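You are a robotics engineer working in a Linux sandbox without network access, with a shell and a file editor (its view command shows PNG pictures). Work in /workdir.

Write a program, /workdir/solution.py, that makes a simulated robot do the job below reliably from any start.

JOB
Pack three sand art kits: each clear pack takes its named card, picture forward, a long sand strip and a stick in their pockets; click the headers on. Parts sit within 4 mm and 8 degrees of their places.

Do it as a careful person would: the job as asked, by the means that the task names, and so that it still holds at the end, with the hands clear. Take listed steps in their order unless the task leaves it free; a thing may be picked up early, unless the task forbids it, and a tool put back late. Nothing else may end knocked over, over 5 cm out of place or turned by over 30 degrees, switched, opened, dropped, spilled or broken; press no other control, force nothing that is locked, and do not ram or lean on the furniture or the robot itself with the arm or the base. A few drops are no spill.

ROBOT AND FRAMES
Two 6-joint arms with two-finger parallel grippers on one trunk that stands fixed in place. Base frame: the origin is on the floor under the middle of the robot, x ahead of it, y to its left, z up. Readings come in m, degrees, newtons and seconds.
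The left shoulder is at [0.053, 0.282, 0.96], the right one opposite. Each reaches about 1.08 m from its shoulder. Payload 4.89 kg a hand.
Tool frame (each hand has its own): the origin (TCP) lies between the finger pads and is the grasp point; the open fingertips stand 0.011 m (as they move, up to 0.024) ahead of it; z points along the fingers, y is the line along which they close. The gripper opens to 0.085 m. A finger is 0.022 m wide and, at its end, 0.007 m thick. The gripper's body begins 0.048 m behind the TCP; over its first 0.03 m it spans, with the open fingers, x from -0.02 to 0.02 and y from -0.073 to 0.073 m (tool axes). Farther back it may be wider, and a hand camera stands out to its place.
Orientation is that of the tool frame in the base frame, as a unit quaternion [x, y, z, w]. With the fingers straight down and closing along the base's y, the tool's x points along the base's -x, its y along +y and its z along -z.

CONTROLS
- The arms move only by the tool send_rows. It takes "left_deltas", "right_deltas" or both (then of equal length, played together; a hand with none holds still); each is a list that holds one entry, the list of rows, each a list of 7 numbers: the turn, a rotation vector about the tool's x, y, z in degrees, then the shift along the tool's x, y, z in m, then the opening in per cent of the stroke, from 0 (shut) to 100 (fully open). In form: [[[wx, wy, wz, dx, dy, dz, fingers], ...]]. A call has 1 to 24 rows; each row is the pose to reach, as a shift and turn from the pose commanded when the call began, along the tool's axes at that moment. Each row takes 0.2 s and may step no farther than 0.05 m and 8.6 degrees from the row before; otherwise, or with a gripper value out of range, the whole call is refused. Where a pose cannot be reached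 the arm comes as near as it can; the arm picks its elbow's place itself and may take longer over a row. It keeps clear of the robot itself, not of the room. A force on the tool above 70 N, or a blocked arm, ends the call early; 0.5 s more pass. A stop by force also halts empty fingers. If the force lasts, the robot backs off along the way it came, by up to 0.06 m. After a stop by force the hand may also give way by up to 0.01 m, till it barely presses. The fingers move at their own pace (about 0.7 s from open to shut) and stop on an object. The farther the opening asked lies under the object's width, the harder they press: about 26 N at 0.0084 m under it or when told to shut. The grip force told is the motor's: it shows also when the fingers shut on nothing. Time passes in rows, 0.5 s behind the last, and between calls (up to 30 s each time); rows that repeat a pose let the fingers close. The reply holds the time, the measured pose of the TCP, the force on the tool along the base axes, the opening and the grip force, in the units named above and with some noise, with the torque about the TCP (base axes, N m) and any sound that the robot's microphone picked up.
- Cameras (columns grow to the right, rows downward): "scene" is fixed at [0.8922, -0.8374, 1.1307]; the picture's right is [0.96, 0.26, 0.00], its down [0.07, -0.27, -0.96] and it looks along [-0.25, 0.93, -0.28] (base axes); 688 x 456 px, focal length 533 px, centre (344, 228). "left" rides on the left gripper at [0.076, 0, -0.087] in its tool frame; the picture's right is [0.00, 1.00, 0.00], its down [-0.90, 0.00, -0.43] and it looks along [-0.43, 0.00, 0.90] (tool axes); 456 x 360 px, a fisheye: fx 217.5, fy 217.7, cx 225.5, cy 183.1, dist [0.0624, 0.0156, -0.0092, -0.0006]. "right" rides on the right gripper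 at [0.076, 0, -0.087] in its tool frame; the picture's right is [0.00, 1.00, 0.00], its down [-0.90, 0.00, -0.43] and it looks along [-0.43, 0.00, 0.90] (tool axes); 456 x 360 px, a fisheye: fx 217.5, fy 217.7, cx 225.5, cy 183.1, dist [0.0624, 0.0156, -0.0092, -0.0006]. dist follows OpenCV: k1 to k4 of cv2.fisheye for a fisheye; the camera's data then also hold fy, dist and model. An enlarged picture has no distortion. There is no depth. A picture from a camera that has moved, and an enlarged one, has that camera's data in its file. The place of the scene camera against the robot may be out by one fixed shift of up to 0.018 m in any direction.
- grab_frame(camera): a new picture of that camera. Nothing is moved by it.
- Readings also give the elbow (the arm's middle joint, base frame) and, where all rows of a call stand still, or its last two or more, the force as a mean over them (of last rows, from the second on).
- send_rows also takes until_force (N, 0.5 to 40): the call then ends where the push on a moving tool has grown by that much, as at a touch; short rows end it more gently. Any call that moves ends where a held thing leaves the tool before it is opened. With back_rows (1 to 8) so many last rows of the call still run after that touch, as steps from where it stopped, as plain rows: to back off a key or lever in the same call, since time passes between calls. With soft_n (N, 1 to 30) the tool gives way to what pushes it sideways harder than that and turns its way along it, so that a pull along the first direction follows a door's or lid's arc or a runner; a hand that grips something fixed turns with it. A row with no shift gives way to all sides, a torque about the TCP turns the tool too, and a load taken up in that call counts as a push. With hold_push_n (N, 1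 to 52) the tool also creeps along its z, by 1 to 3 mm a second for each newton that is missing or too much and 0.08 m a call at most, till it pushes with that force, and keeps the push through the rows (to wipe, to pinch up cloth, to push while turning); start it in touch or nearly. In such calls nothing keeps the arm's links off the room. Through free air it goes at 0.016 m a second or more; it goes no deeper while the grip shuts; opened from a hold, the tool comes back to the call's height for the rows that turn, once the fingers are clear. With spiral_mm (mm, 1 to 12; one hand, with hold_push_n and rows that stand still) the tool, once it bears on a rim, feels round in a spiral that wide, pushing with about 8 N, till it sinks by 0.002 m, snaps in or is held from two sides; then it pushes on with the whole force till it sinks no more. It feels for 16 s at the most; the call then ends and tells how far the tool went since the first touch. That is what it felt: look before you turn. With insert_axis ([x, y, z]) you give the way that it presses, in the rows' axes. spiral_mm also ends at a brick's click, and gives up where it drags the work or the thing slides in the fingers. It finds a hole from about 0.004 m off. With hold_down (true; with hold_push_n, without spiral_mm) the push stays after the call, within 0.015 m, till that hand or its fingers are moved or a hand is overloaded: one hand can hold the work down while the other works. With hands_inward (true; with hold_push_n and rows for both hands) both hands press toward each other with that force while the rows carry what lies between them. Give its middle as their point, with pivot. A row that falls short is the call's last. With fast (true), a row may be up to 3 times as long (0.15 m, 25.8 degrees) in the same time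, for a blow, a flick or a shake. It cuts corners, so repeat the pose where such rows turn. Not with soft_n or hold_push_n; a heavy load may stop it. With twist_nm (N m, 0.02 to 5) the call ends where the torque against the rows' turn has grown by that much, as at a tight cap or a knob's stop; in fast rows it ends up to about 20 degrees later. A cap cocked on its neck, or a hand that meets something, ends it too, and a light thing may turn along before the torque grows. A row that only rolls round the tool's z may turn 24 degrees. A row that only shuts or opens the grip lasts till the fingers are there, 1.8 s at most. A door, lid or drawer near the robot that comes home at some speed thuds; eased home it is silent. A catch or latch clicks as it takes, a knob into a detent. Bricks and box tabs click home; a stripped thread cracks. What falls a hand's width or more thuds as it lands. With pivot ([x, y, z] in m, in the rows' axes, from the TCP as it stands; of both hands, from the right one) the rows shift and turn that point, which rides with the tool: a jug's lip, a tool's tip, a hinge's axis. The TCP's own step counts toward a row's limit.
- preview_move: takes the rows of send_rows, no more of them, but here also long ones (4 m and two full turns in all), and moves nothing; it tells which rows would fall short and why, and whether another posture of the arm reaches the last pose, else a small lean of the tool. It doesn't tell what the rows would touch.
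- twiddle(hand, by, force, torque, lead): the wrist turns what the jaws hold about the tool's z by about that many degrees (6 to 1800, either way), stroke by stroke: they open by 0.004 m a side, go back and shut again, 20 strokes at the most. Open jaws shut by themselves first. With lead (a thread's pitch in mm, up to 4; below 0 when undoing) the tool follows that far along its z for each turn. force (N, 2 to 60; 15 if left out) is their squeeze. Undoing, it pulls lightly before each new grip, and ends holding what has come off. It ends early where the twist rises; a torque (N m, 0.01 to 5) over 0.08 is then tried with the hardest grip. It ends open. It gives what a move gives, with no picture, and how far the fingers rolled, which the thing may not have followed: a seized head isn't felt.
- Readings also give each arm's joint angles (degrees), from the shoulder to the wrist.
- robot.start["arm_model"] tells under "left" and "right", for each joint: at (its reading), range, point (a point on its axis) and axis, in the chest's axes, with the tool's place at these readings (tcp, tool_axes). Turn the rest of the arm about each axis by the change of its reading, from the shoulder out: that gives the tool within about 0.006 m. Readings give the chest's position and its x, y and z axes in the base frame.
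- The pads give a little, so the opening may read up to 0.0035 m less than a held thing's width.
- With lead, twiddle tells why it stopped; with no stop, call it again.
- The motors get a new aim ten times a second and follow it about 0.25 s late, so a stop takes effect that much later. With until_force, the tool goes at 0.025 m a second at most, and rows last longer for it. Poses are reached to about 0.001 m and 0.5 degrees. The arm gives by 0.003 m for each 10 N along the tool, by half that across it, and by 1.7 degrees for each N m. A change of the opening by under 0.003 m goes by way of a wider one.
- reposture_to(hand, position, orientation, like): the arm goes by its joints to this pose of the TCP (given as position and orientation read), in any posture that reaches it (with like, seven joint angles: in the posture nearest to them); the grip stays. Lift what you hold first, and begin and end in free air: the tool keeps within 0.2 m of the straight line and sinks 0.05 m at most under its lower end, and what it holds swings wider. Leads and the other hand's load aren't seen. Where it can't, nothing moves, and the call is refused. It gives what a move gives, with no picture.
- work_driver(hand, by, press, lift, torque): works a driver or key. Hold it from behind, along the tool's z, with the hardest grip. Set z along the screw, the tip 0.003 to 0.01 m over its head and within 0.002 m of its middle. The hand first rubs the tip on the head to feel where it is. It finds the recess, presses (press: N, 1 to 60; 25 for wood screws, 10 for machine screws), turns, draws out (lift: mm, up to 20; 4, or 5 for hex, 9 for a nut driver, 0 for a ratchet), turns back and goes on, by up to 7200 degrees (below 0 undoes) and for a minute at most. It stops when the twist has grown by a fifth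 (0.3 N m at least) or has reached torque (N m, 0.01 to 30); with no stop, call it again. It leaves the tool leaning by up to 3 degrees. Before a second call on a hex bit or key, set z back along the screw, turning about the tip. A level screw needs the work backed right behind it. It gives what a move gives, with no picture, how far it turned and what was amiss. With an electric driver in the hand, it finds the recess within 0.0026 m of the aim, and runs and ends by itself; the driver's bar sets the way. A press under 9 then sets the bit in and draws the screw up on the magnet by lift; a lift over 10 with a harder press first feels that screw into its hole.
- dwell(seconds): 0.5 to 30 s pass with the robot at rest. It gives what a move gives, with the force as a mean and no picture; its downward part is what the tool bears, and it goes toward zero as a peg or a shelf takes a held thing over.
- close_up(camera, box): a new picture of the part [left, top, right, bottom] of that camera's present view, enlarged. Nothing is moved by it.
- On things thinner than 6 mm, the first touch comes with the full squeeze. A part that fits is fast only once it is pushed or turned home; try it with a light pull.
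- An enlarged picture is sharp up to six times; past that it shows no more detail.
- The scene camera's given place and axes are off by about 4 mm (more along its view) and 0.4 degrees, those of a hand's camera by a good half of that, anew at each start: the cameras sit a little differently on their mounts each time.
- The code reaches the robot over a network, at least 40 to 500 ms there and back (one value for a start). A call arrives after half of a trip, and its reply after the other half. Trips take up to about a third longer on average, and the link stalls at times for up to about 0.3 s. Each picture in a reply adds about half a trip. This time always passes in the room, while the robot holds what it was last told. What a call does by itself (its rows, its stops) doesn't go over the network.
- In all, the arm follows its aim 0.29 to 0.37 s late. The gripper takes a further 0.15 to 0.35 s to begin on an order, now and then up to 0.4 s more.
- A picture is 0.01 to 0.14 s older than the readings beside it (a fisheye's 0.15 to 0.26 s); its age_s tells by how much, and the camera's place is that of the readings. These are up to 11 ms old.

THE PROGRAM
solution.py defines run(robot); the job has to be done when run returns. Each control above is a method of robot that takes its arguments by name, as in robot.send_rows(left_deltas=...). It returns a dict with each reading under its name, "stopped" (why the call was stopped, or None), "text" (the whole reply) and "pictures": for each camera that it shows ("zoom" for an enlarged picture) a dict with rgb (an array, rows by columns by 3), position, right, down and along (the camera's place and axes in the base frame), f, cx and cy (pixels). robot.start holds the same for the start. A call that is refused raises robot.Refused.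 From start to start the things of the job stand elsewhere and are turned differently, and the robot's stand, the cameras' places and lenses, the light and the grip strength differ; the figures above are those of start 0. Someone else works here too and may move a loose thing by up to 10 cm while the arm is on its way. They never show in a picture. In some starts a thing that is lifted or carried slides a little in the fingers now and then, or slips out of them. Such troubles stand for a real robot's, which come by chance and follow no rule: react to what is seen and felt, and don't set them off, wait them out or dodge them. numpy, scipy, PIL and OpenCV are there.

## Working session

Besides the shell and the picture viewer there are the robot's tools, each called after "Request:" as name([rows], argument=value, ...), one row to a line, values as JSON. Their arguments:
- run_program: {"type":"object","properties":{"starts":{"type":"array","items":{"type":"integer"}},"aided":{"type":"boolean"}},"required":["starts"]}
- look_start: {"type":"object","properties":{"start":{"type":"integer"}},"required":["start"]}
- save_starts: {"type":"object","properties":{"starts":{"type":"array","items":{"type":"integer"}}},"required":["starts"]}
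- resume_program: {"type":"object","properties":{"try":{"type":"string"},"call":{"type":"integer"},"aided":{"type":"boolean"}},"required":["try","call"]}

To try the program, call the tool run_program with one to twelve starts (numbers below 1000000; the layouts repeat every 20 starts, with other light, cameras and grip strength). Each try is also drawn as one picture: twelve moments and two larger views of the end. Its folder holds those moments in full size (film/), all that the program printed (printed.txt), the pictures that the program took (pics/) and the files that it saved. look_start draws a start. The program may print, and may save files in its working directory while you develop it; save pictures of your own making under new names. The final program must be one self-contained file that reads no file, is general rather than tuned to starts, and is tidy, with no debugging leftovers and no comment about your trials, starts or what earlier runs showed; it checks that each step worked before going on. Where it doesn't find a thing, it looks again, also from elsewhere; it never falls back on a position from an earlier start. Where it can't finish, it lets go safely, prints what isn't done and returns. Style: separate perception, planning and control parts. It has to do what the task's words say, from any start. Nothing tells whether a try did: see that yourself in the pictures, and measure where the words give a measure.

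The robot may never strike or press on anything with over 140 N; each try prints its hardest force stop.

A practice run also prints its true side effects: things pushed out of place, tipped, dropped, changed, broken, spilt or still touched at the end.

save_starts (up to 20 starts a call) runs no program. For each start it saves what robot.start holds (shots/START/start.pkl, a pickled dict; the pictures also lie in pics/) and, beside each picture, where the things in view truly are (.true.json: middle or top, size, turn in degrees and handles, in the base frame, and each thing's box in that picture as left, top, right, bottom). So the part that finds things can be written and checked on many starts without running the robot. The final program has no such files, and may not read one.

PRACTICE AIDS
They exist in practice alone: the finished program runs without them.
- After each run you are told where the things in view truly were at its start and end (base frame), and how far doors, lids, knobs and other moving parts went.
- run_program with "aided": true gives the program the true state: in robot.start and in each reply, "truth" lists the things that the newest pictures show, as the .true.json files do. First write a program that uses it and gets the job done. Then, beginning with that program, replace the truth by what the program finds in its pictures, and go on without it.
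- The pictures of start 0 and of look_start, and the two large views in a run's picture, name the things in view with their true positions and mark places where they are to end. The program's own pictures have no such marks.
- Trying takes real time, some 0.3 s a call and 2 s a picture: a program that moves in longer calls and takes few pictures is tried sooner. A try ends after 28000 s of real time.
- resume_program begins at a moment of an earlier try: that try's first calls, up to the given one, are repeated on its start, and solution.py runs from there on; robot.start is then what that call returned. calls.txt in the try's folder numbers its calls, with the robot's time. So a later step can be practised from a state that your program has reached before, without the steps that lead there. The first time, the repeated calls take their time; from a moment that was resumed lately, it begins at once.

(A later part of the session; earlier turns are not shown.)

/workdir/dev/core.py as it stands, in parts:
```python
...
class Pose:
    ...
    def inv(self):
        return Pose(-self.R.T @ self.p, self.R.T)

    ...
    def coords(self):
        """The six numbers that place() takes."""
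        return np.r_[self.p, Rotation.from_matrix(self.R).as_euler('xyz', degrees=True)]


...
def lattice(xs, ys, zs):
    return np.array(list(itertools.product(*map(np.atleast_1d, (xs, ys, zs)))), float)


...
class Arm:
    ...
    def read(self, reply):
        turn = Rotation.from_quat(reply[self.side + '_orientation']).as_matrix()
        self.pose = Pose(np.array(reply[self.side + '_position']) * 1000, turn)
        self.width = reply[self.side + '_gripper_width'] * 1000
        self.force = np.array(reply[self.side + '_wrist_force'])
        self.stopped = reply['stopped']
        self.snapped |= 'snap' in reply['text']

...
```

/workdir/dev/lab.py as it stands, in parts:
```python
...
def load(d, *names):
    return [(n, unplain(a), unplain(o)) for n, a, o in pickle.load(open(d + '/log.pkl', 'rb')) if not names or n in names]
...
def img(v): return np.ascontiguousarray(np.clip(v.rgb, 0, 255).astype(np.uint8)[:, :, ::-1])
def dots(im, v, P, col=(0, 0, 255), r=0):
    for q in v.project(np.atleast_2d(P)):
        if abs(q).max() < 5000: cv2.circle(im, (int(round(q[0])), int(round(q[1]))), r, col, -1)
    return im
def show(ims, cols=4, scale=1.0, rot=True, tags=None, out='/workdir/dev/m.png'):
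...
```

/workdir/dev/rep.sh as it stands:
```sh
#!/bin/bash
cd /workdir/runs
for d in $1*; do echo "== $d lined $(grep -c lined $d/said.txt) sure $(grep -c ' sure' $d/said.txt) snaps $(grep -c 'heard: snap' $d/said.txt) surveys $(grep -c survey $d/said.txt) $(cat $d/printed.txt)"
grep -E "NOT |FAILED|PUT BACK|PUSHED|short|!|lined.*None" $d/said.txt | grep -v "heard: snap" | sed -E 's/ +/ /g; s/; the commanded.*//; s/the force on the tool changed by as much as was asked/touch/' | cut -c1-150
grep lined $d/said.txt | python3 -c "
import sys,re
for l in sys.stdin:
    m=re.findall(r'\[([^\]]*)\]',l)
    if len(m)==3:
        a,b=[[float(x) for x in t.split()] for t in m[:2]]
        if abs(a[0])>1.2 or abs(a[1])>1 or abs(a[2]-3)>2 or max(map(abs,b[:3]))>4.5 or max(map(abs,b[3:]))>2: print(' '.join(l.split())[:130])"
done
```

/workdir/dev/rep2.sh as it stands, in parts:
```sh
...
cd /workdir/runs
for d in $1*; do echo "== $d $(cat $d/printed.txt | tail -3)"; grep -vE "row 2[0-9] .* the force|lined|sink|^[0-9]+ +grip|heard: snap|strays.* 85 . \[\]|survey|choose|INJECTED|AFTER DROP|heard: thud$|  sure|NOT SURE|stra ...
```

Request:
run_program(starts=[70,71,72,73,74,75,76,77,78,79,80,81])

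```text
start 70: the program ran to its end; ended at 588 s after 332 calls; force stops 0; side effects: none; picture: runs/040_start70/film.png
truly, at the start (base frame, m): fish card middle [0.709, 0.37, 0.824], turned -90.0 degrees; car card middle [0.765, 0.292, 0.824], turned -90.0 degrees; deer card middle [0.653, 0.448, 0.824], turned -90.0 degrees; long sand strip middle [0.652, -0.145, 0.798], turned -90.0 degrees; long bamboo stick middle [0.654, -0.189, 0.809], turned -90.0 degrees; long sand strip middle [0.712, -0.145, 0.798], turned -90.0 degrees; long bamboo stick middle [0.714, -0.189, 0.809], turned -90.0 degrees; long sand strip middle [0.772, -0.145, 0.798], turned -90.0 degrees; long bamboo stick middle [0.774, -0.189, 0.809], turned -90.0 degrees; red header middle [0.725, -0.325, 0.781], turned 55.0 degrees; red header middle [0.828, -0.218, 0.781], turned 76.0 degrees; red header middle [0.825, -0.06, 0.781], turned -4.0 degrees; clear triple pack middle [0.706, 0.065, 0.829], turned -90.0 degrees
truly, at the end (base frame, m): fish card middle [0.709, 0.161, 0.83], turned -90.0 degrees; car card middle [0.709, 0.066, 0.83], turned -90.0 degrees; deer card middle [0.709, -0.034, 0.83], turned -90.0 degrees; long sand strip middle [0.7, 0.18, 0.855], turned -90.0 degrees; long bamboo stick middle [0.701, 0.134, 0.844], turned -91.0 degrees; long sand strip middle [0.7, 0.084, 0.855], turned -88.0 degrees; long bamboo stick middle [0.701, 0.038, 0.844], turned -90.0 degrees; long sand strip middle [0.7, -0.013, 0.855], turned -90.0 degrees; long bamboo stick middle [0.702, -0.06, 0.844], turned -90.0 degrees; red header middle [0.701, 0.162, 0.905], turned 90.0 degrees; red header middle [0.701, -0.032, 0.905], turned 90.0 degrees; red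 header middle [0.701, 0.065, 0.905], turned 90.0 degrees; clear triple pack middle [0.705, 0.065, 0.829], turned -90.0 degrees; small usb plug middle [0.796, 0.027, 0.763], turned -30.0 degrees

start 71: the program ran to its end; ended at 851 s after 535 calls; force stops 0; side effects: none; picture: runs/040_start71/film.png
truly, at the start (base frame, m): fish card middle [0.709, 0.32, 0.824], turned -90.0 degrees; car card middle [0.765, 0.242, 0.824], turned -90.0 degrees; deer card middle [0.653, 0.398, 0.824], turned -90.0 degrees; long sand strip middle [0.652, -0.195, 0.798], turned -90.0 degrees; long bamboo stick middle [0.654, -0.239, 0.809], turned -90.0 degrees; long sand strip middle [0.712, -0.195, 0.798], turned -90.0 degrees; long bamboo stick middle [0.714, -0.239, 0.809], turned -90.0 degrees; long sand strip middle [0.772, -0.195, 0.798], turned -90.0 degrees; long bamboo stick middle [0.774, -0.239, 0.809], turned -90.0 degrees; red header middle [0.682, -0.311, 0.781], turned -154.0 degrees; red header middle [0.645, -0.104, 0.781], turned -88.0 degrees; red header middle [0.846, -0.121, 0.781], turned -80.0 degrees; clear triple pack middle [0.706, 0.015, 0.829], turned -90.0 degrees
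truly, at the end (base frame, m): fish card middle [0.71, 0.113, 0.83], turned -90.0 degrees; car card middle [0.71, 0.016, 0.83], turned -90.0 degrees; deer card middle [0.71, -0.083, 0.83], turned -90.0 degrees; long sand strip middle [0.7, 0.132, 0.855], turned -90.0 degrees; long bamboo stick middle [0.701, 0.086, 0.844], turned -90.0 degrees; long sand strip middle [0.7, 0.034, 0.855], turned -90.0 degrees; long bamboo stick middle [0.701, -0.011, 0.844], turned -91.0 degrees; long sand strip middle [0.7, -0.063, 0.855], turned -90.0 degrees; long bamboo stick middle [0.701, -0.108, 0.844], turned -91.0 degrees; red header middle [0.702, 0.112, 0.905], turned -90.0 degrees; red header middle [0.702, -0.082, 0.905], turned -90.0 degrees; red header middle [0.702, 0.015, 0.905], turned -90.0 degrees; clear triple pack middle [0.705, 0.015, 0.829], turned -90.0 degrees

start 72: the program ran to its end; ended at 1833 s after 735 calls; force stops 0; side effects: none; picture: runs/040_start72/film.png
truly, at the start (base frame, m): fish card middle [0.759, 0.27, 0.824], turned -90.0 degrees; car card middle [0.815, 0.192, 0.824], turned -90.0 degrees; deer card middle [0.703, 0.348, 0.824], turned -90.0 degrees; long sand strip middle [0.702, -0.245, 0.798], turned -90.0 degrees; long bamboo stick middle [0.704, -0.289, 0.809], turned -90.0 degrees; long sand strip middle [0.762, -0.245, 0.798], turned -90.0 degrees; long bamboo stick middle [0.764, -0.289, 0.809], turned -90.0 degrees; long sand strip middle [0.822, -0.245, 0.798], turned -90.0 degrees; long bamboo stick middle [0.824, -0.289, 0.809], turned -90.0 degrees; red header middle [0.699, -0.389, 0.781], turned -88.0 degrees; red header middle [0.827, -0.37, 0.781], turned -3.0 degrees; red header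 middle [0.844, -0.454, 0.781], turned -115.0 degrees; clear triple pack middle [0.756, -0.035, 0.829], turned -90.0 degrees
truly, at the end (base frame, m): fish card middle [0.76, 0.063, 0.83], turned -89.0 degrees; car card middle [0.76, -0.034, 0.83], turned -90.0 degrees; deer card middle [0.76, -0.134, 0.83], turned -89.0 degrees; long sand strip middle [0.75, 0.08, 0.855], turned -91.0 degrees; long bamboo stick middle [0.751, 0.035, 0.844], turned -90.0 degrees; long sand strip middle [0.75, -0.017, 0.855], turned -90.0 degrees; long bamboo stick middle [0.752, -0.062, 0.844], turned -90.0 degrees; long sand strip middle [0.751, -0.112, 0.855], turned -90.0 degrees; long bamboo stick middle [0.751, -0.159, 0.844], turned -90.0 degrees; red header middle [0.751, -0.132, 0.905], turned -90.0 degrees; red header middle [0.751, 0.062, 0.905], turned 90.0 degrees; red header middle [0.751, -0.035, 0.905], turned -90.0 degrees; clear triple pack middle [0.755, -0.035, 0.829], turned -90.0 degrees; small usb plug middle [0.846, -0.073, 0.763], turned -30.0 degrees
truly, parts that move: top stock drawer slides from 0 (shut) to 475 (open) mm: 0 at the start, 0 to 0 on the way, 0 at the end

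start 73: the program ran to its end; ended at 708 s after 320 calls; force stops 0; side effects: none; picture: runs/040_start73/film.png
truly, at the start (base frame, m): fish card middle [0.759, 0.22, 0.824], turned -90.0 degrees; car card middle [0.815, 0.142, 0.824], turned -90.0 degrees; deer card middle [0.703, 0.298, 0.824], turned -90.0 degrees; long sand strip middle [0.702, -0.295, 0.798], turned -90.0 degrees; long bamboo stick middle [0.704, -0.339, 0.809], turned -90.0 degrees; long sand strip middle [0.762, -0.295, 0.798], turned -90.0 degrees; long bamboo stick middle [0.764, -0.339, 0.809], turned -90.0 degrees; long sand strip middle [0.822, -0.295, 0.798], turned -90.0 degrees; long bamboo stick middle [0.824, -0.339, 0.809], turned -90.0 degrees; red header middle [0.695, -0.432, 0.781], turned -89.0 degrees; red header middle [0.763, -0.432, 0.781], turned -87.0 degrees; red header middle [0.848, -0.474, 0.781], turned 66.0 degrees; clear triple pack middle [0.756, -0.085, 0.829], turned -90.0 degrees
truly, at the end (base frame, m): fish card middle [0.76, 0.011, 0.83], turned -90.0 degrees; car card middle [0.76, -0.084, 0.83], turned -90.0 degrees; deer card middle [0.76, -0.182, 0.83], turned -91.0 degrees; long sand strip middle [0.751, 0.031, 0.855], turned -91.0 degrees; long bamboo stick middle [0.751, -0.015, 0.844], turned -90.0 degrees; long sand strip middle [0.75, -0.066, 0.855], turned -90.0 degrees; long bamboo stick middle [0.752, -0.112, 0.844], turned -90.0 degrees; long sand strip middle [0.75, -0.164, 0.855], turned -89.0 degrees; long bamboo stick middle [0.752, -0.208, 0.844], turned -89.0 degrees; red header middle [0.752, 0.012, 0.905], turned -90.0 degrees; red header middle [0.752, -0.085, 0.905], turned -90.0 degrees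; red header middle [0.752, -0.182, 0.905], turned 90.0 degrees; clear triple pack middle [0.755, -0.085, 0.829], turned -90.0 degrees
truly, parts that move: yellow tray right inner wall turns from 90 (shut) to 0 (open) degrees: 0 at the start, 0 to 0 on the way, 0 at the end

start 74: the program ran to its end; ended at 637 s after 354 calls; force stops 0; side effects: none; picture: runs/040_start74/film.png
truly, at the start (base frame, m): fish card middle [0.759, 0.32, 0.824], turned -90.0 degrees; car card middle [0.815, 0.242, 0.824], turned -90.0 degrees; deer card middle [0.703, 0.398, 0.824], turned -90.0 degrees; long sand strip middle [0.702, -0.195, 0.798], turned -90.0 degrees; long bamboo stick middle [0.704, -0.239, 0.809], turned -90.0 degrees; long sand strip middle [0.762, -0.195, 0.798], turned -90.0 degrees; long bamboo stick middle [0.764, -0.239, 0.809], turned -90.0 degrees; long sand strip middle [0.822, -0.195, 0.798], turned -90.0 degrees; long bamboo stick middle [0.824, -0.239, 0.809], turned -90.0 degrees; red header middle [0.893, -0.247, 0.781], turned -79.0 degrees; red header middle [0.815, -0.323, 0.781], turned 97.0 degrees; red header middle [0.734, -0.397, 0.781], turned 33.0 degrees; clear triple pack middle [0.756, 0.015, 0.829], turned -90.0 degrees
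truly, at the end (base frame, m): fish card middle [0.76, 0.111, 0.83], turned -90.0 degrees; car card middle [0.76, 0.015, 0.83], turned -90.0 degrees; deer card middle [0.76, -0.081, 0.83], turned -90.0 degrees; long sand strip middle [0.75, 0.131, 0.855], turned -90.0 degrees; long bamboo stick middle [0.753, 0.084, 0.844], turned -89.0 degrees; long sand strip middle [0.751, 0.034, 0.855], turned -86.0 degrees; long bamboo stick middle [0.752, -0.012, 0.844], turned -90.0 degrees; long sand strip middle [0.751, -0.062, 0.855], turned -90.0 degrees; long bamboo stick middle [0.752, -0.109, 0.844], turned -92.0 degrees; red header middle [0.752, -0.082, 0.905], turned -90.0 degrees; red header middle [0.752, 0.015, 0.905], turned 90.0 degrees; red header middle [0.752, 0.112, 0.905], turned 90.0 degrees; clear triple pack middle [0.756, 0.015, 0.829], turned -90.0 degrees; small usb plug middle [0.846, -0.023, 0.763], turned -30.0 degrees

start 75: the program ran to its end; ended at 638 s after 343 calls; force stops 0; side effects: none; picture: runs/040_start75/film.png
truly, at the start (base frame, m): fish card middle [0.809, 0.27, 0.824], turned -90.0 degrees; car card middle [0.865, 0.192, 0.824], turned -90.0 degrees; deer card middle [0.753, 0.348, 0.824], turned -90.0 degrees; long sand strip middle [0.752, -0.245, 0.798], turned -90.0 degrees; long bamboo stick middle [0.754, -0.289, 0.809], turned -90.0 degrees; long sand strip middle [0.812, -0.245, 0.798], turned -90.0 degrees; long bamboo stick middle [0.814, -0.289, 0.809], turned -90.0 degrees; long sand strip middle [0.872, -0.245, 0.798], turned -90.0 degrees; long bamboo stick middle [0.874, -0.289, 0.809], turned -90.0 degrees; red header middle [0.849, -0.466, 0.781], turned 71.0 degrees;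 red header middle [0.929, -0.165, 0.781], turned 19.0 degrees; red header middle [0.756, -0.132, 0.781], turned -98.0 degrees; clear triple pack middle [0.806, -0.035, 0.829], turned -90.0 degrees
truly, at the end (base frame, m): fish card middle [0.81, 0.062, 0.83], turned -90.0 degrees; car card middle [0.81, -0.036, 0.83], turned -90.0 degrees; deer card middle [0.81, -0.132, 0.83], turned -90.0 degrees; long sand strip middle [0.8, 0.08, 0.855], turned -90.0 degrees; long bamboo stick middle [0.801, 0.035, 0.844], turned -90.0 degrees; long sand strip middle [0.8, -0.017, 0.855], turned -90.0 degrees; long bamboo stick middle [0.801, -0.063, 0.844], turned -90.0 degrees; long sand strip middle [0.8, -0.115, 0.855], turned -90.0 degrees; long bamboo stick middle [0.801, -0.159, 0.844], turned -90.0 degrees; red header middle [0.802, 0.062, 0.905], turned 90.0 degrees; red header middle [0.802, -0.035, 0.905], turned 90.0 degrees; red header middle [0.802, -0.132, 0.905], turned -90.0 degrees; clear triple pack middle [0.805, -0.035, 0.829], turned -90.0 degrees
truly, parts that move: yellow tray right inner wall turns from 90 (shut) to 0 (open) degrees: 0 at the start, 0 to 0 on the way, 0 at the end

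start 76: the program ran to its end; ended at 729 s after 337 calls; force stops 0; side effects: none; picture: runs/040_start76/film.png
truly, at the start (base frame, m): fish card middle [0.859, 0.32, 0.824], turned -90.0 degrees; car card middle [0.915, 0.242, 0.824], turned -90.0 degrees; deer card middle [0.803, 0.398, 0.824], turned -90.0 degrees; long sand strip middle [0.802, -0.195, 0.798], turned -90.0 degrees; long bamboo stick middle [0.804, -0.239, 0.809], turned -90.0 degrees; long sand strip middle [0.862, -0.195, 0.798], turned -90.0 degrees; long bamboo stick middle [0.864, -0.239, 0.809], turned -90.0 degrees; long sand strip middle [0.922, -0.195, 0.798], turned -90.0 degrees; long bamboo stick middle [0.924, -0.239, 0.809], turned -90.0 degrees; red header middle [0.922, -0.413, 0.781], turned 95.0 degrees; red header middle [0.849, -0.407, 0.781], turned -87.0 degrees; red header middle [0.791, -0.369, 0.781], turned -108.0 degrees
truly, at the end (base frame, m): fish card middle [0.86, 0.112, 0.83], turned -90.0 degrees; car card middle [0.86, 0.014, 0.83], turned -90.0 degrees; deer card middle [0.86, -0.083, 0.83], turned -90.0 degrees; long sand strip middle [0.85, 0.129, 0.855], turned -90.0 degrees; long bamboo stick middle [0.852, 0.085, 0.844], turned -94.0 degrees; long sand strip middle [0.85, 0.033, 0.855], turned -90.0 degrees; long bamboo stick middle [0.851, -0.013, 0.844], turned -89.0 degrees; long sand strip middle [0.85, -0.064, 0.855], turned -90.0 degrees; long bamboo stick middle [0.852, -0.109, 0.844], turned -89.0 degrees; red header middle [0.852, -0.083, 0.905], turned -90.0 degrees; red header middle [0.852, 0.014, 0.905], turned -90.0 degrees; red header middle [0.852, 0.111, 0.905], turned -90.0 degrees; clear triple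 pack middle [0.855, 0.014, 0.829], turned -90.0 degrees; small usb plug middle [0.946, -0.023, 0.763], turned -30.0 degrees
truly, parts that move: yellow tray right inner wall turns from 90 (shut) to 0 (open) degrees: 0 at the start, 0 to 0 on the way, 0 at the end

start 77: the program ran to its end; ended at 704 s after 345 calls; force stops 0; side effects: none; picture: runs/040_start77/film.png
truly, at the start (base frame, m): fish card middle [0.709, 0.42, 0.824], turned -90.0 degrees; car card middle [0.765, 0.342, 0.824], turned -90.0 degrees; deer card middle [0.653, 0.498, 0.824], turned -90.0 degrees; long sand strip middle [0.652, -0.095, 0.798], turned -90.0 degrees; long bamboo stick middle [0.654, -0.139, 0.809], turned -90.0 degrees; long sand strip middle [0.712, -0.095, 0.798], turned -90.0 degrees; long bamboo stick middle [0.714, -0.139, 0.809], turned -90.0 degrees; long sand strip middle [0.772, -0.095, 0.798], turned -90.0 degrees; long bamboo stick middle [0.774, -0.139, 0.809], turned -90.0 degrees; red header middle [0.819, -0.229, 0.781], turned 58.0 degrees; red header middle [0.803, 0.001, 0.781], turned 123.0 degrees; red header middle [0.696, -0.342, 0.781], turned -33.0 degrees; clear triple pack middle [0.706, 0.115, 0.829], turned -90.0 degrees; large usb plug middle [0.905, 0.304, 0.763], turned -90.0 degrees
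truly, at the end (base frame, m): fish card middle [0.71, 0.213, 0.83], turned -90.0 degrees; car card middle [0.709, 0.115, 0.83], turned -90.0 degrees; deer card middle [0.709, 0.018, 0.83], turned -90.0 degrees; long sand strip middle [0.7, 0.232, 0.855], turned -90.0 degrees; long bamboo stick middle [0.701, 0.184, 0.844], turned -90.0 degrees; long sand strip middle [0.7, 0.134, 0.855], turned -90.0 degrees; long bamboo stick middle [0.702, 0.089, 0.844], turned -89.0 degrees; long sand strip middle [0.7, 0.037, 0.855], turned -90.0 degrees; long bamboo stick middle [0.702, -0.009, 0.844], turned -89.0 degrees; red header middle [0.701, 0.018, 0.905], turned 90.0 degrees; red header middle [0.701, 0.115, 0.905], turned 91.0 degrees; red header middle [0.701, 0.212, 0.905], turned -90.0 degrees; clear triple pack middle [0.705, 0.115, 0.829], turned -90.0 degrees; small usb plug middle [0.796, 0.077, 0.763], turned -30.0 degrees

start 78: the program ran to its end; ended at 620 s after 336 calls; force stops 0; side effects: none; picture: runs/040_start78/film.png
truly, at the start (base frame, m): fish card middle [0.809, 0.37, 0.824], turned -90.0 degrees; car card middle [0.865, 0.292, 0.824], turned -90.0 degrees; deer card middle [0.753, 0.448, 0.824], turned -90.0 degrees; long sand strip middle [0.752, -0.145, 0.798], turned -90.0 degrees; long bamboo stick middle [0.754, -0.189, 0.809], turned -90.0 degrees; long sand strip middle [0.812, -0.145, 0.798], turned -90.0 degrees; long bamboo stick middle [0.814, -0.189, 0.809], turned -90.0 degrees; long sand strip middle [0.872, -0.145, 0.798], turned -90.0 degrees; long bamboo stick middle [0.874, -0.189, 0.809], turned -90.0 degrees; red header middle [0.794, -0.316, 0.781], turned -57.0 degrees; red header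 middle [0.805, -0.106, 0.781], turned 179.0 degrees; red header middle [0.92, -0.348, 0.781], turned 113.0 degrees; clear triple pack middle [0.806, 0.065, 0.829], turned -90.0 degrees
truly, at the end (base frame, m): fish card middle [0.809, 0.162, 0.83], turned -90.0 degrees; car card middle [0.81, 0.065, 0.83], turned -90.0 degrees; deer card middle [0.809, -0.033, 0.83], turned -90.0 degrees; long sand strip middle [0.8, 0.18, 0.855], turned -90.0 degrees; long bamboo stick middle [0.801, 0.134, 0.844], turned -90.0 degrees; long sand strip middle [0.8, 0.083, 0.855], turned -90.0 degrees; long bamboo stick middle [0.801, 0.037, 0.844], turned -89.0 degrees; long sand strip middle [0.8, -0.013, 0.855], turned -90.0 degrees; long bamboo stick middle [0.801, -0.059, 0.844], turned -90.0 degrees; red header middle [0.801, 0.161, 0.905], turned -90.0 degrees; red header middle [0.801, -0.033, 0.905], turned 90.0 degrees; red header middle [0.801, 0.064, 0.905], turned -90.0 degrees; clear triple pack middle [0.805, 0.064, 0.829], turned -90.0 degrees
truly, parts that move: yellow tray right inner wall turns from 90 (shut) to 0 (open) degrees: 0 at the start, 0 to 0 on the way, 0 at the end

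start 79: the program ran to its end; ended at 738 s after 343 calls; force stops 0; side effects: none; picture: runs/040_start79/film.png
truly, at the start (base frame, m): fish card middle [0.709, 0.37, 0.824], turned -90.0 degrees; car card middle [0.765, 0.292, 0.824], turned -90.0 degrees; deer card middle [0.653, 0.448, 0.824], turned -90.0 degrees; long sand strip middle [0.652, -0.145, 0.798], turned -90.0 degrees; long bamboo stick middle [0.654, -0.189, 0.809], turned -90.0 degrees; long sand strip middle [0.712, -0.145, 0.798], turned -90.0 degrees; long bamboo stick middle [0.714, -0.189, 0.809], turned -90.0 degrees; long sand strip middle [0.772, -0.145, 0.798], turned -90.0 degrees; long bamboo stick middle [0.774, -0.189, 0.809], turned -90.0 degrees; red header middle [0.67, -0.401, 0.781], turned 95.0 degrees; red header middle [0.834, -0.13, 0.781], turned -94.0 degrees; red header middle [0.798, -0.315, 0.781], turned -138.0 degrees; clear triple pack middle [0.706, 0.065, 0.829], turned -90.0 degrees; small usb plug middle [0.796, 0.027, 0.763], turned -30.0 degrees
truly, at the end (base frame, m): fish card middle [0.71, 0.161, 0.83], turned -90.0 degrees; car card middle [0.711, 0.066, 0.83], turned -90.0 degrees; deer card middle [0.71, -0.031, 0.83], turned -90.0 degrees; long sand strip middle [0.701, 0.18, 0.855], turned -91.0 degrees; long bamboo stick middle [0.702, 0.134, 0.844], turned -88.0 degrees; long sand strip middle [0.701, 0.083, 0.855], turned -87.0 degrees; long bamboo stick middle [0.701, 0.038, 0.844], turned -89.0 degrees; long sand strip middle [0.701, -0.013, 0.855], turned -89.0 degrees; long bamboo stick middle [0.701, -0.059, 0.844], turned -89.0 degrees; red header middle [0.702, 0.162, 0.905], turned 90.0 degrees; red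 header middle [0.702, -0.032, 0.905], turned -89.0 degrees; red header middle [0.702, 0.065, 0.905], turned -90.0 degrees; clear triple pack middle [0.706, 0.065, 0.829], turned -90.0 degrees; small usb plug middle [0.796, 0.027, 0.763], turned -30.0 degrees

start 80: the program ran to its end; ended at 585 s after 322 calls; force stops 0; side effects: none; picture: runs/040_start80/film.png
truly, at the start (base frame, m): fish card middle [0.759, 0.42, 0.824], turned -90.0 degrees; car card middle [0.815, 0.342, 0.824], turned -90.0 degrees; deer card middle [0.703, 0.498, 0.824], turned -90.0 degrees; long sand strip middle [0.702, -0.095, 0.798], turned -90.0 degrees; long bamboo stick middle [0.704, -0.139, 0.809], turned -90.0 degrees; long sand strip middle [0.762, -0.095, 0.798], turned -90.0 degrees; long bamboo stick middle [0.764, -0.139, 0.809], turned -90.0 degrees; long sand strip middle [0.822, -0.095, 0.798], turned -90.0 degrees; long bamboo stick middle [0.824, -0.139, 0.809], turned -90.0 degrees; red header middle [0.881, -0.175, 0.781], turned -116.0 degrees; red header middle [0.893, -0.309, 0.781], turned 95.0 degrees; red header middle [0.756, -0.225, 0.781], turned 57.0 degrees; clear triple pack middle [0.756, 0.115, 0.829], turned -90.0 degrees; small usb plug middle [0.846, 0.077, 0.763], turned -30.0 degrees
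truly, at the end (base frame, m): fish card middle [0.76, 0.212, 0.83], turned -90.0 degrees; car card middle [0.759, 0.116, 0.83], turned -90.0 degrees; deer card middle [0.759, 0.017, 0.83], turned -90.0 degrees; long sand strip middle [0.75, 0.23, 0.855], turned -90.0 degrees; long bamboo stick middle [0.751, 0.185, 0.844], turned -91.0 degrees; long sand strip middle [0.75, 0.134, 0.855], turned -92.0 degrees; long bamboo stick middle [0.751, 0.088, 0.844], turned -90.0 degrees; long sand strip middle [0.75, 0.036, 0.855], turned -90.0 degrees; long bamboo stick middle [0.752, -0.01, 0.844], turned -82.0 degrees; red header middle [0.751, 0.114, 0.905], turned -90.0 degrees; red header middle [0.751, 0.017, 0.905], turned 90.0 degrees; red header middle [0.751, 0.211, 0.905], turned 90.0 degrees; clear triple pack middle [0.755, 0.114, 0.829], turned -90.0 degrees; small usb plug middle [0.846, 0.077, 0.763], turned -30.0 degrees

start 81: the program ran to its end; ended at 619 s after 334 calls; force stops 0; side effects: none; picture: runs/040_start81/film.png
truly, at the start (base frame, m): fish card middle [0.709, 0.42, 0.824], turned -90.0 degrees; car card middle [0.765, 0.342, 0.824], turned -90.0 degrees; deer card middle [0.653, 0.498, 0.824], turned -90.0 degrees; long sand strip middle [0.652, -0.095, 0.798], turned -90.0 degrees; long bamboo stick middle [0.654, -0.139, 0.809], turned -90.0 degrees; long sand strip middle [0.712, -0.095, 0.798], turned -90.0 degrees; long bamboo stick middle [0.714, -0.139, 0.809], turned -90.0 degrees; long sand strip middle [0.772, -0.095, 0.798], turned -90.0 degrees; long bamboo stick middle [0.774, -0.139, 0.809], turned -90.0 degrees; red header middle [0.709, -0.244, 0.781], turned -24.0 degrees; red header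 middle [0.803, -0.346, 0.781], turned -48.0 degrees; red header middle [0.833, -0.208, 0.781], turned 83.0 degrees; clear triple pack middle [0.706, 0.115, 0.829], turned -90.0 degrees
truly, at the end (base frame, m): fish card middle [0.71, 0.211, 0.83], turned -90.0 degrees; car card middle [0.71, 0.116, 0.83], turned -91.0 degrees; deer card middle [0.71, 0.018, 0.83], turned -90.0 degrees; long sand strip middle [0.701, 0.23, 0.855], turned -91.0 degrees; long bamboo stick middle [0.702, 0.185, 0.844], turned -91.0 degrees; long sand strip middle [0.7, 0.134, 0.855], turned -90.0 degrees; long bamboo stick middle [0.701, 0.089, 0.844], turned -112.0 degrees; long sand strip middle [0.7, 0.039, 0.855], turned -90.0 degrees; long bamboo stick middle [0.702, -0.008, 0.844], turned -92.0 degrees; red header middle [0.702, 0.212, 0.905], turned -90.0 degrees; red header middle [0.702, 0.115, 0.905], turned -90.0 degrees; red header middle [0.702, 0.018, 0.905], turned 90.0 degrees; clear triple pack middle [0.705, 0.115, 0.829], turned -90.0 degrees; small usb plug middle [0.796, 0.077, 0.763], turned -30.0 degrees
```

```bash
cd /workdir/dev; ./rep.sh 040
```

```text
== 040_start70 lined 12 sure 12 snaps 3 surveys 4 
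== 040_start71 lined 26 sure 12 snaps 3 surveys 5 
603 ! right [703.9 -95. 929. ] 3.9 stopped in row 6 (right hand): touch
618 ! right [705.1 -94.4 928.8] 3.9 stopped in row 7 (right hand): touch
627 ! right [706.2 -93.8 928.6] 3.9 stopped in row 6 (right hand): touch
636 ! right [710.3 -93.7 928.7] 3.9 stopped in row 7 (right hand): touch
650 ! right [711.5 -91.2 929.4] 3.9 stopped in row 7 (right hand): touch
662 ! right [713.5 -94.9 928.4] 3.9 stopped in row 6 (right hand): touch
672 ! right [713.2 -92.9 928.7] 3.9 stopped in row 7 (right hand): touch
690 ! right [718.4 -92.4 929. ] 3.9 stopped in row 6 (right hand): touch
709 PUT BACK
764 ! right [716.2 -96.3 930.9] 3.7 stopped in row 7 (right hand): touch
777 ! right [714.8 -95.6 931. ] 3.7 stopped in row 7 (right hand): touch
788 ! right [711.7 -96.5 930.9] 3.7 stopped in row 7 (right hand): touch
799 ! right [712.5 -95.3 930.8] 3.7 stopped in row 7 (right hand): touch
810 ! right [709.5 -94. 930.7] 3.7 stopped in row 8 (right hand): touch
824 ! right [707.5 -96.9 931.1] 3.7 stopped in row 7 (right hand): touch
65 lined (0, 0) [ 0.2 -0.1 3.1 0.1 -0.1 0.1] slid [-0.2 -1.3 -5.5 0.4 -0.1 -0. ] pack [-2.8 0.2]
625 lined (-1, 0) [-1.5 -0.3 2.9 0.2 0.1 -0.1] slid [ 0.1 -0.6 -0. 0.1 0. -0. ] pack [ 2. -0.5]
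647 lined (0, 1.2) [-0.4 1.6 3.6 -0.1 -0.2 -0.2] slid [ 0. -0.3 -0.1 -0.1 -0. 0.1] pack [ 6. -0.9]
659 lined (0, -1.2) [-0.5 -1.6 2.5 0. -0.1 -0.2] slid [ 0.1 -0.5 0.2 -0.3 -0. -0. ] pack [ 7.5 -1. ]
670 lined (-2, 0) [-1.6 0.1 2.8 -0.1 -0.1 0. ] slid [-0.1 -0.4 -0.1 -0. -0. 0.1] pack [10.1 -1.2]
688 lined (1.6, 0) [ 1.8 -0.3 2.8 -0.1 -0.1 -0.2] slid [-0.1 -0.9 -0.3 0.1 -0. 0.2] pack [10.9 -1.3]
807 lined (0, 1.2) [ 0.2 1.8 4. -0. -0.1 -0.2] slid [ 0.1 -0.2 0.5 -0.1 -0. 0. ] pack [ 3.9 -0.9]
822 lined (0, -1.2) [ 0.3 -1.4 2.8 0. 0.2 0.1] slid [ 0.1 -0.3 -0.1 0.2 0. -0. ] pack [ 1.9 -0.7]
836 lined (-2, 0) [-1.6 0.5 2.6 -0. -0.3 0.1] slid [-0.1 -1.1 -0.7 -0.2 0. 0.2] pack [-1.2 -0.5]
== 040_start72 lined 14 sure 12 snaps 3 surveys 10 
528 ! right [706.4 60.1 960. ] 0.1 stopped in row 8 (right hand): the held thing left the tool
528 short right [ 706.4 60.1 960. -179.8 4.9 -89.7] [705. 59.9 961.7 180. 5. -90. ]
532 NOT HELD right 3 [706.4 60. 959.9] 0.1
557 ! right [ 825. -370.4 853.8] 0.2 stopped in row 7 (right hand): the held thing left the tool
557 short right [ 825. -370.4 853.8 179.5 4.9 177.1] [ 825.7 -369.9 854.4 180. 5. 177.2]
561 NOT HELD right 3 [ 825. -370.4 853.8] 0.2
1023 ! right [698.8 -94.9 789.7] 0.0 stopped in row 15 (right hand): touch
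1120 FETCH FAILED
1181 FETCH FAILED
1238 FETCH FAILED
1307 ! right [686.7 -25.1 788. ] 0.2 stopped in row 16 (right hand): touch
1390 ! right [687.9 -99.1 794.5] 0.1 stopped in row 12 (right hand): touch
1491 ! right [703.6 -46. 783.8] 0.0 stopped in row 19 (right hand): touch
1576 ! right [702.7 -64.9 783.7] 0.1 stopped in row 18 (right hand): touch
1640 FETCH FAILED
1704 ! right [ 716.5 -195. 863.7] 0.2 stopped in row 8 (right hand): the held thing left the tool
1704 short right [ 716.5 -195. 863.7 179.9 4.6 -90.2] [ 716.5 -195.4 863.7 -180. 4.6 -90.3]
1708 NOT HELD right 3 [ 716.5 -195. 863.7] 0.2
1792 ! right [ 755.4 -160. 929.4] 3.7 stopped in row 6 (right hand): touch
1810 ! right [ 754.6 -160.2 929.6] 3.7 stopped in row 7 (right hand): touch
1817 lined (-1, 0) [-1.4 0.3 3.1 0.1 -0. -0. ] slid [-0.2 0.2 -0.2 -0.1 0. 0.2] pack [-5. 0.]
== 040_start73 lined 12 sure 12 snaps 3 surveys 4 
134 lined (0, 0) [ 0. -0.1 2.3 -0.1 0.3 0.3] slid [ 0.3 0. -6.2 0.2 -0.1 -0. ] pack [-1.8 -0.1]
== 040_start74 lined 12 sure 12 snaps 3 surveys 4 
108 short right [ 638.3 13.3 907.1 -179.8 64.5 -179.9] [640.3 14.8 915.3 180. 64.5 179.9]
== 040_start75 lined 13 sure 12 snaps 3 surveys 5 
530 FETCH FAILED
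611 ! right [ 806.7 -161.4 929.1] 3.7 stopped in row 7 (right hand): touch
111 lined (0, 0) [-0.4 -0.4 3. -0.1 -0.1 0.2] slid [ 0.2 -0.9 -4.7 -0. -0.2 -0. ] pack [-3. 0.]
== 040_start76 lined 12 sure 12 snaps 3 surveys 4 
== 040_start77 lined 12 sure 12 snaps 3 surveys 4 
== 040_start78 lined 12 sure 12 snaps 3 surveys 4 
== 040_start79 lined 12 sure 12 snaps 3 surveys 5 
155 NOT HELD left 1 [707.1 68.7 920. ] 0.3
220 lined (0, 0) [-0.5 0.2 3. 0.2 0.2 0.1] slid [ 0.4 -0.6 -7.2 -0.1 0.3 -0. ] pack [-3.8 0.1]
== 040_start80 lined 12 sure 12 snaps 3 surveys 4 
== 040_start81 lined 12 sure 12 snaps 3 surveys 4 
```

```bash
cd /workdir/runs; sed -E 's/ +/ /g; s/; the commanded.*//; s/the force on the tool changed by as much as was asked/touch/' 040_start71/said.txt | awk '$1>500' | grep -v '!' | cut -c1-150 | head -60; echo; sed -E 's/ +/ /g' 040_start79/said.txt | awk '$1>125 && $1<225' | cut -c1-150
```

```text
514 lined (0, 0) [-0.1 -0.2 3.4 0.1 -0. -0. ] slid [ 0.1 -0.6 1.3 0.3 0. -0.3] pack [-3.8 -0.2]
517 sink 11.0 7.7 [-0.5 1.3 6.2] x 0.8
521 sure header 0
525 choose header 1 0 [848, -121, 759, 0, 0, 10]
536 grip 3.6 [ 0.5 0.9 -0.8]
536 take right True off [1.7 0. 0.4] 3.6 [ 0.5 0.9 -0.8]
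560 lined (0, 0) [-0.1 -0. 3.3 -0.3 0.1 0.1] slid [ 0.2 0.4 2.5 -0. 0. -0.5] pack [-4.6 -0.2]
563 sink 11.0 7.9 [-0.8 -0.9 7.5] x 0.8
567 sure header 1
571 choose header 2 35 [646, -104, 760, 0, 0, 2]
582 grip 3.9 [-0.2 -0.4 0.7]
582 take right True off [ 0.7 0.8 -0.4] 3.9 [-0.2 -0.4 0.7]
600 lined (0, 0) [ 0.5 -0.1 3.4 -0.2 -0.1 -0.1] slid [ 0.1 -2.8 1.9 -0.4 -0. -0.2] pack [-1.3 -0.4]
603 sink 11.0 -0.0 [-0.3 0.6 1.8] x 0.1
615 lined (0, 0) [-0.3 0.7 3.6 -0.2 0.1 -0.2] slid [ 0.1 -0.8 0.2 -0.1 0. 0. ] pack [-0.1 -0.4]
618 sink 11.0 0.0 [ 0.3 -0.3 0.9] x -0.2
625 lined (-1, 0) [-1.5 -0.3 2.9 0.2 0.1 -0.1] slid [ 0.1 -0.6 -0. 0.1 0. -0. ] pack [ 2. -0.5]
627 sink 11.0 0.2 [-0.5 -0.7 1.7] x -1.7
634 lined (1, 0) [ 1. 0.3 3. -0.2 0.1 0.2] slid [-0. -0.1 0.3 -0.1 -0. -0. ] pack [ 3. -0.7]
636 sink 11.0 -0.2 [-1. 0.5 1.3] x 1.4
647 lined (0, 1.2) [-0.4 1.6 3.6 -0.1 -0.2 -0.2] slid [ 0. -0.3 -0.1 -0.1 -0. 0.1] pack [ 6. -0.9]
650 sink 11.0 -0.8 [0. 0.2 0.9] x -0.4
659 lined (0, -1.2) [-0.5 -1.6 2.5 0. -0.1 -0.2] slid [ 0.1 -0.5 0.2 -0.3 -0. -0. ] pack [ 7.5 -1. ]
662 sink 11.0 -0.2 [0.7 0.2 1.1] x 0.5
670 lined (-2, 0) [-1.6 0.1 2.8 -0.1 -0.1 0. ] slid [-0.1 -0.4 -0.1 -0. -0. 0.1] pack [10.1 -1.2]
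672 sink 11.0 -0.3 [0. 0.7 0.6] x -2.2
688 lined (1.6, 0) [ 1.8 -0.3 2.8 -0.1 -0.1 -0.2] slid [-0.1 -0.9 -0.3 0.1 -0. 0.2] pack [10.9 -1.3]
690 sink 11.0 -0.5 [-0.3 0.8 0.8] x 2.2
709 PUT BACK
714 survey header 0 {0: [649.0, -104.0, 1.0]}
714 choose header 2 30 [649, -104, 760, 0, 0, 1]
728 grip 3.7 [ 0. -0.3 0.5]
728 take right True off [-0.8 -0.6 0.3] 3.7 [ 0. -0.3 0.5]
762 lined (0, 0) [-0.7 0.1 2.9 0.3 0.2 0.1] slid [ 0.2 0.2 1.4 -0.2 -0. -0.5] pack [10.7 -1.3]
764 sink 11.0 -0.3 [0.3 0.5 1.6] x 0.0
774 lined (0, 0) [-0.4 0.4 1.6 -0. 0. 0.1] slid [ 0. -0.4 -0.7 0.1 -0. -0.1] pack [ 8.8 -1.2]
777 sink 11.0 0.3 [0.3 0.7 0.1] x 0.4
785 lined (-1, 0) [-1.2 -0.6 3.1 0.1 0. 0.3] slid [-0. -0.4 0.8 -0.1 0. 0. ] pack [ 6.8 -1. ]
788 sink 11.0 -0.3 [-0.1 -1. 1.7] x -1.1
797 lined (1, 0) [0.8 0.1 3.3 0. 0. 0.2] slid [-0. -0.2 -0.1 -0.1 0. 0.1] pack [ 5.9 -0.9]
799 sink 11.0 -0.0 [ 0.2 -0.4 0.7] x 0.4
807 lined (0, 1.2) [ 0.2 1.8 4. -0. -0.1 -0.2] slid [ 0.1 -0.2 0.5 -0.1 -0. 0. ] pack [ 3.9 -0.9]
810 sink 11.0 -0.3 [-0.6 0.7 0.3] x 0.1
822 lined (0, -1.2) [ 0.3 -1.4 2.8 0. 0.2 0.1] slid [ 0.1 -0.3 -0.1 0.2 0. -0. ] pack [ 1.9 -0.7]
824 sink 11.0 -0.7 [0.4 0.2 1. ] x 0.2
836 lined (-2, 0) [-1.6 0.5 2.6 -0. -0.3 0.1] slid [-0.1 -1.1 -0.7 -0.2 0. 0.2] pack [-1.2 -0.5]
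840 sink 11.0 7.8 [0.8 0.6 6.9] x -0.4
844 sure header 2

142 lined (0, 0) [ 0.4 -0.3 3.4 0. -0. 0.1] slid [ 0.5 -1.2 0.7 -0.4 0.1 -0. ] pack [-2.9 0.1]
146 sink 9.0 9.0 [-0.1 0.4 -0.3] x 5.3
155 NOT HELD left 1 [707.1 68.7 920. ] 0.3
162 sure card 1
162 AFTER DROP card 1 [1, 3, 133]
179 survey card 0 {'deer': [655.0, 450.0, 0.0]}
179 choose card 2 0 [655, 450, 765, 0, -2, 0]
194 grip 1.3 [ 0.2 0.5 -0.1]
194 take left True off [-0.2 0.2 -0.2] 1.3 [ 0.2 0.5 -0.1]
220 lined (0, 0) [-0.5 0.2 3. 0.2 0.2 0.1] slid [ 0.4 -0.6 -7.2 -0.1 0.3 -0. ] pack [-3.8 0.1]
223 sink 9.0 8.4 [ 0. -0.5 -0.1] x 5.5
```

```bash
cd /workdir/dev; python - <<'E'
exec(open('lab.py').read())
d='/workdir/runs/040_start71'
L=load(d,'measure_pack')
print(len(L))
ims=[];tags=[]
for k in (9,10,11,12,15,25):
    n,a,o=L[k]; v,pack=a; im=cv2.resize(img(v),None,fx=1,fy=1)
    line=lattice(9.2,np.arange(-140,140,4),0)
    dots(im,v,pack@line,(255,0,0)); dots(im,v,o@line,(0,255,0)); ims.append(im); tags.append(f'{k} {o.p[0]:.1f}')
    print(k,im.shape,(pack.inv()@o).coords(), (pack.inv()@v.camera.p), (pack.inv()@v.tool).coords())
show(ims,cols=3,scale=1.1,rot=False,tags=tags)
E
```

```text
26
9 (456, 456, 3) [-1.83 -0.01  0.    0.    0.    0.07] [-16.46  12.53 146.19] [-13.01  94.71  69.59 179.87   5.22 -89.63]
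10 (456, 456, 3) [-0.9   0.    0.    0.    0.   -0.01] [-16.18 -83.97 145.51] [ -11.44   -1.98   68.78 -179.9     5.11  -90.3 ]
11 (456, 456, 3) [ 3.38  0.03  0.    0.    0.   -0.18] [ -17.54 -223.6    80.23] [ -12.93 -112.39   64.58 -179.75   40.19  -90.04]
12 (456, 456, 3) [ 1.15  0.    0.   -0.    0.   -0.  ] [ -15.49 -222.     77.17] [ -12.57 -110.64   62.3   179.63   40.61  -89.64]
15 (456, 456, 3) [ 3.    0.03  0.    0.    0.   -0.16] [ -17.1  -219.31   77.24] [ -12.65 -107.99   62.41 -179.51   40.61  -89.78]
25 (456, 456, 3) [-3.08 -0.03  0.    0.    0.    0.16] [ -17.05 -218.36   89.03] [ -14.02 -108.97   63.44 -179.96   35.04  -89.38]
```

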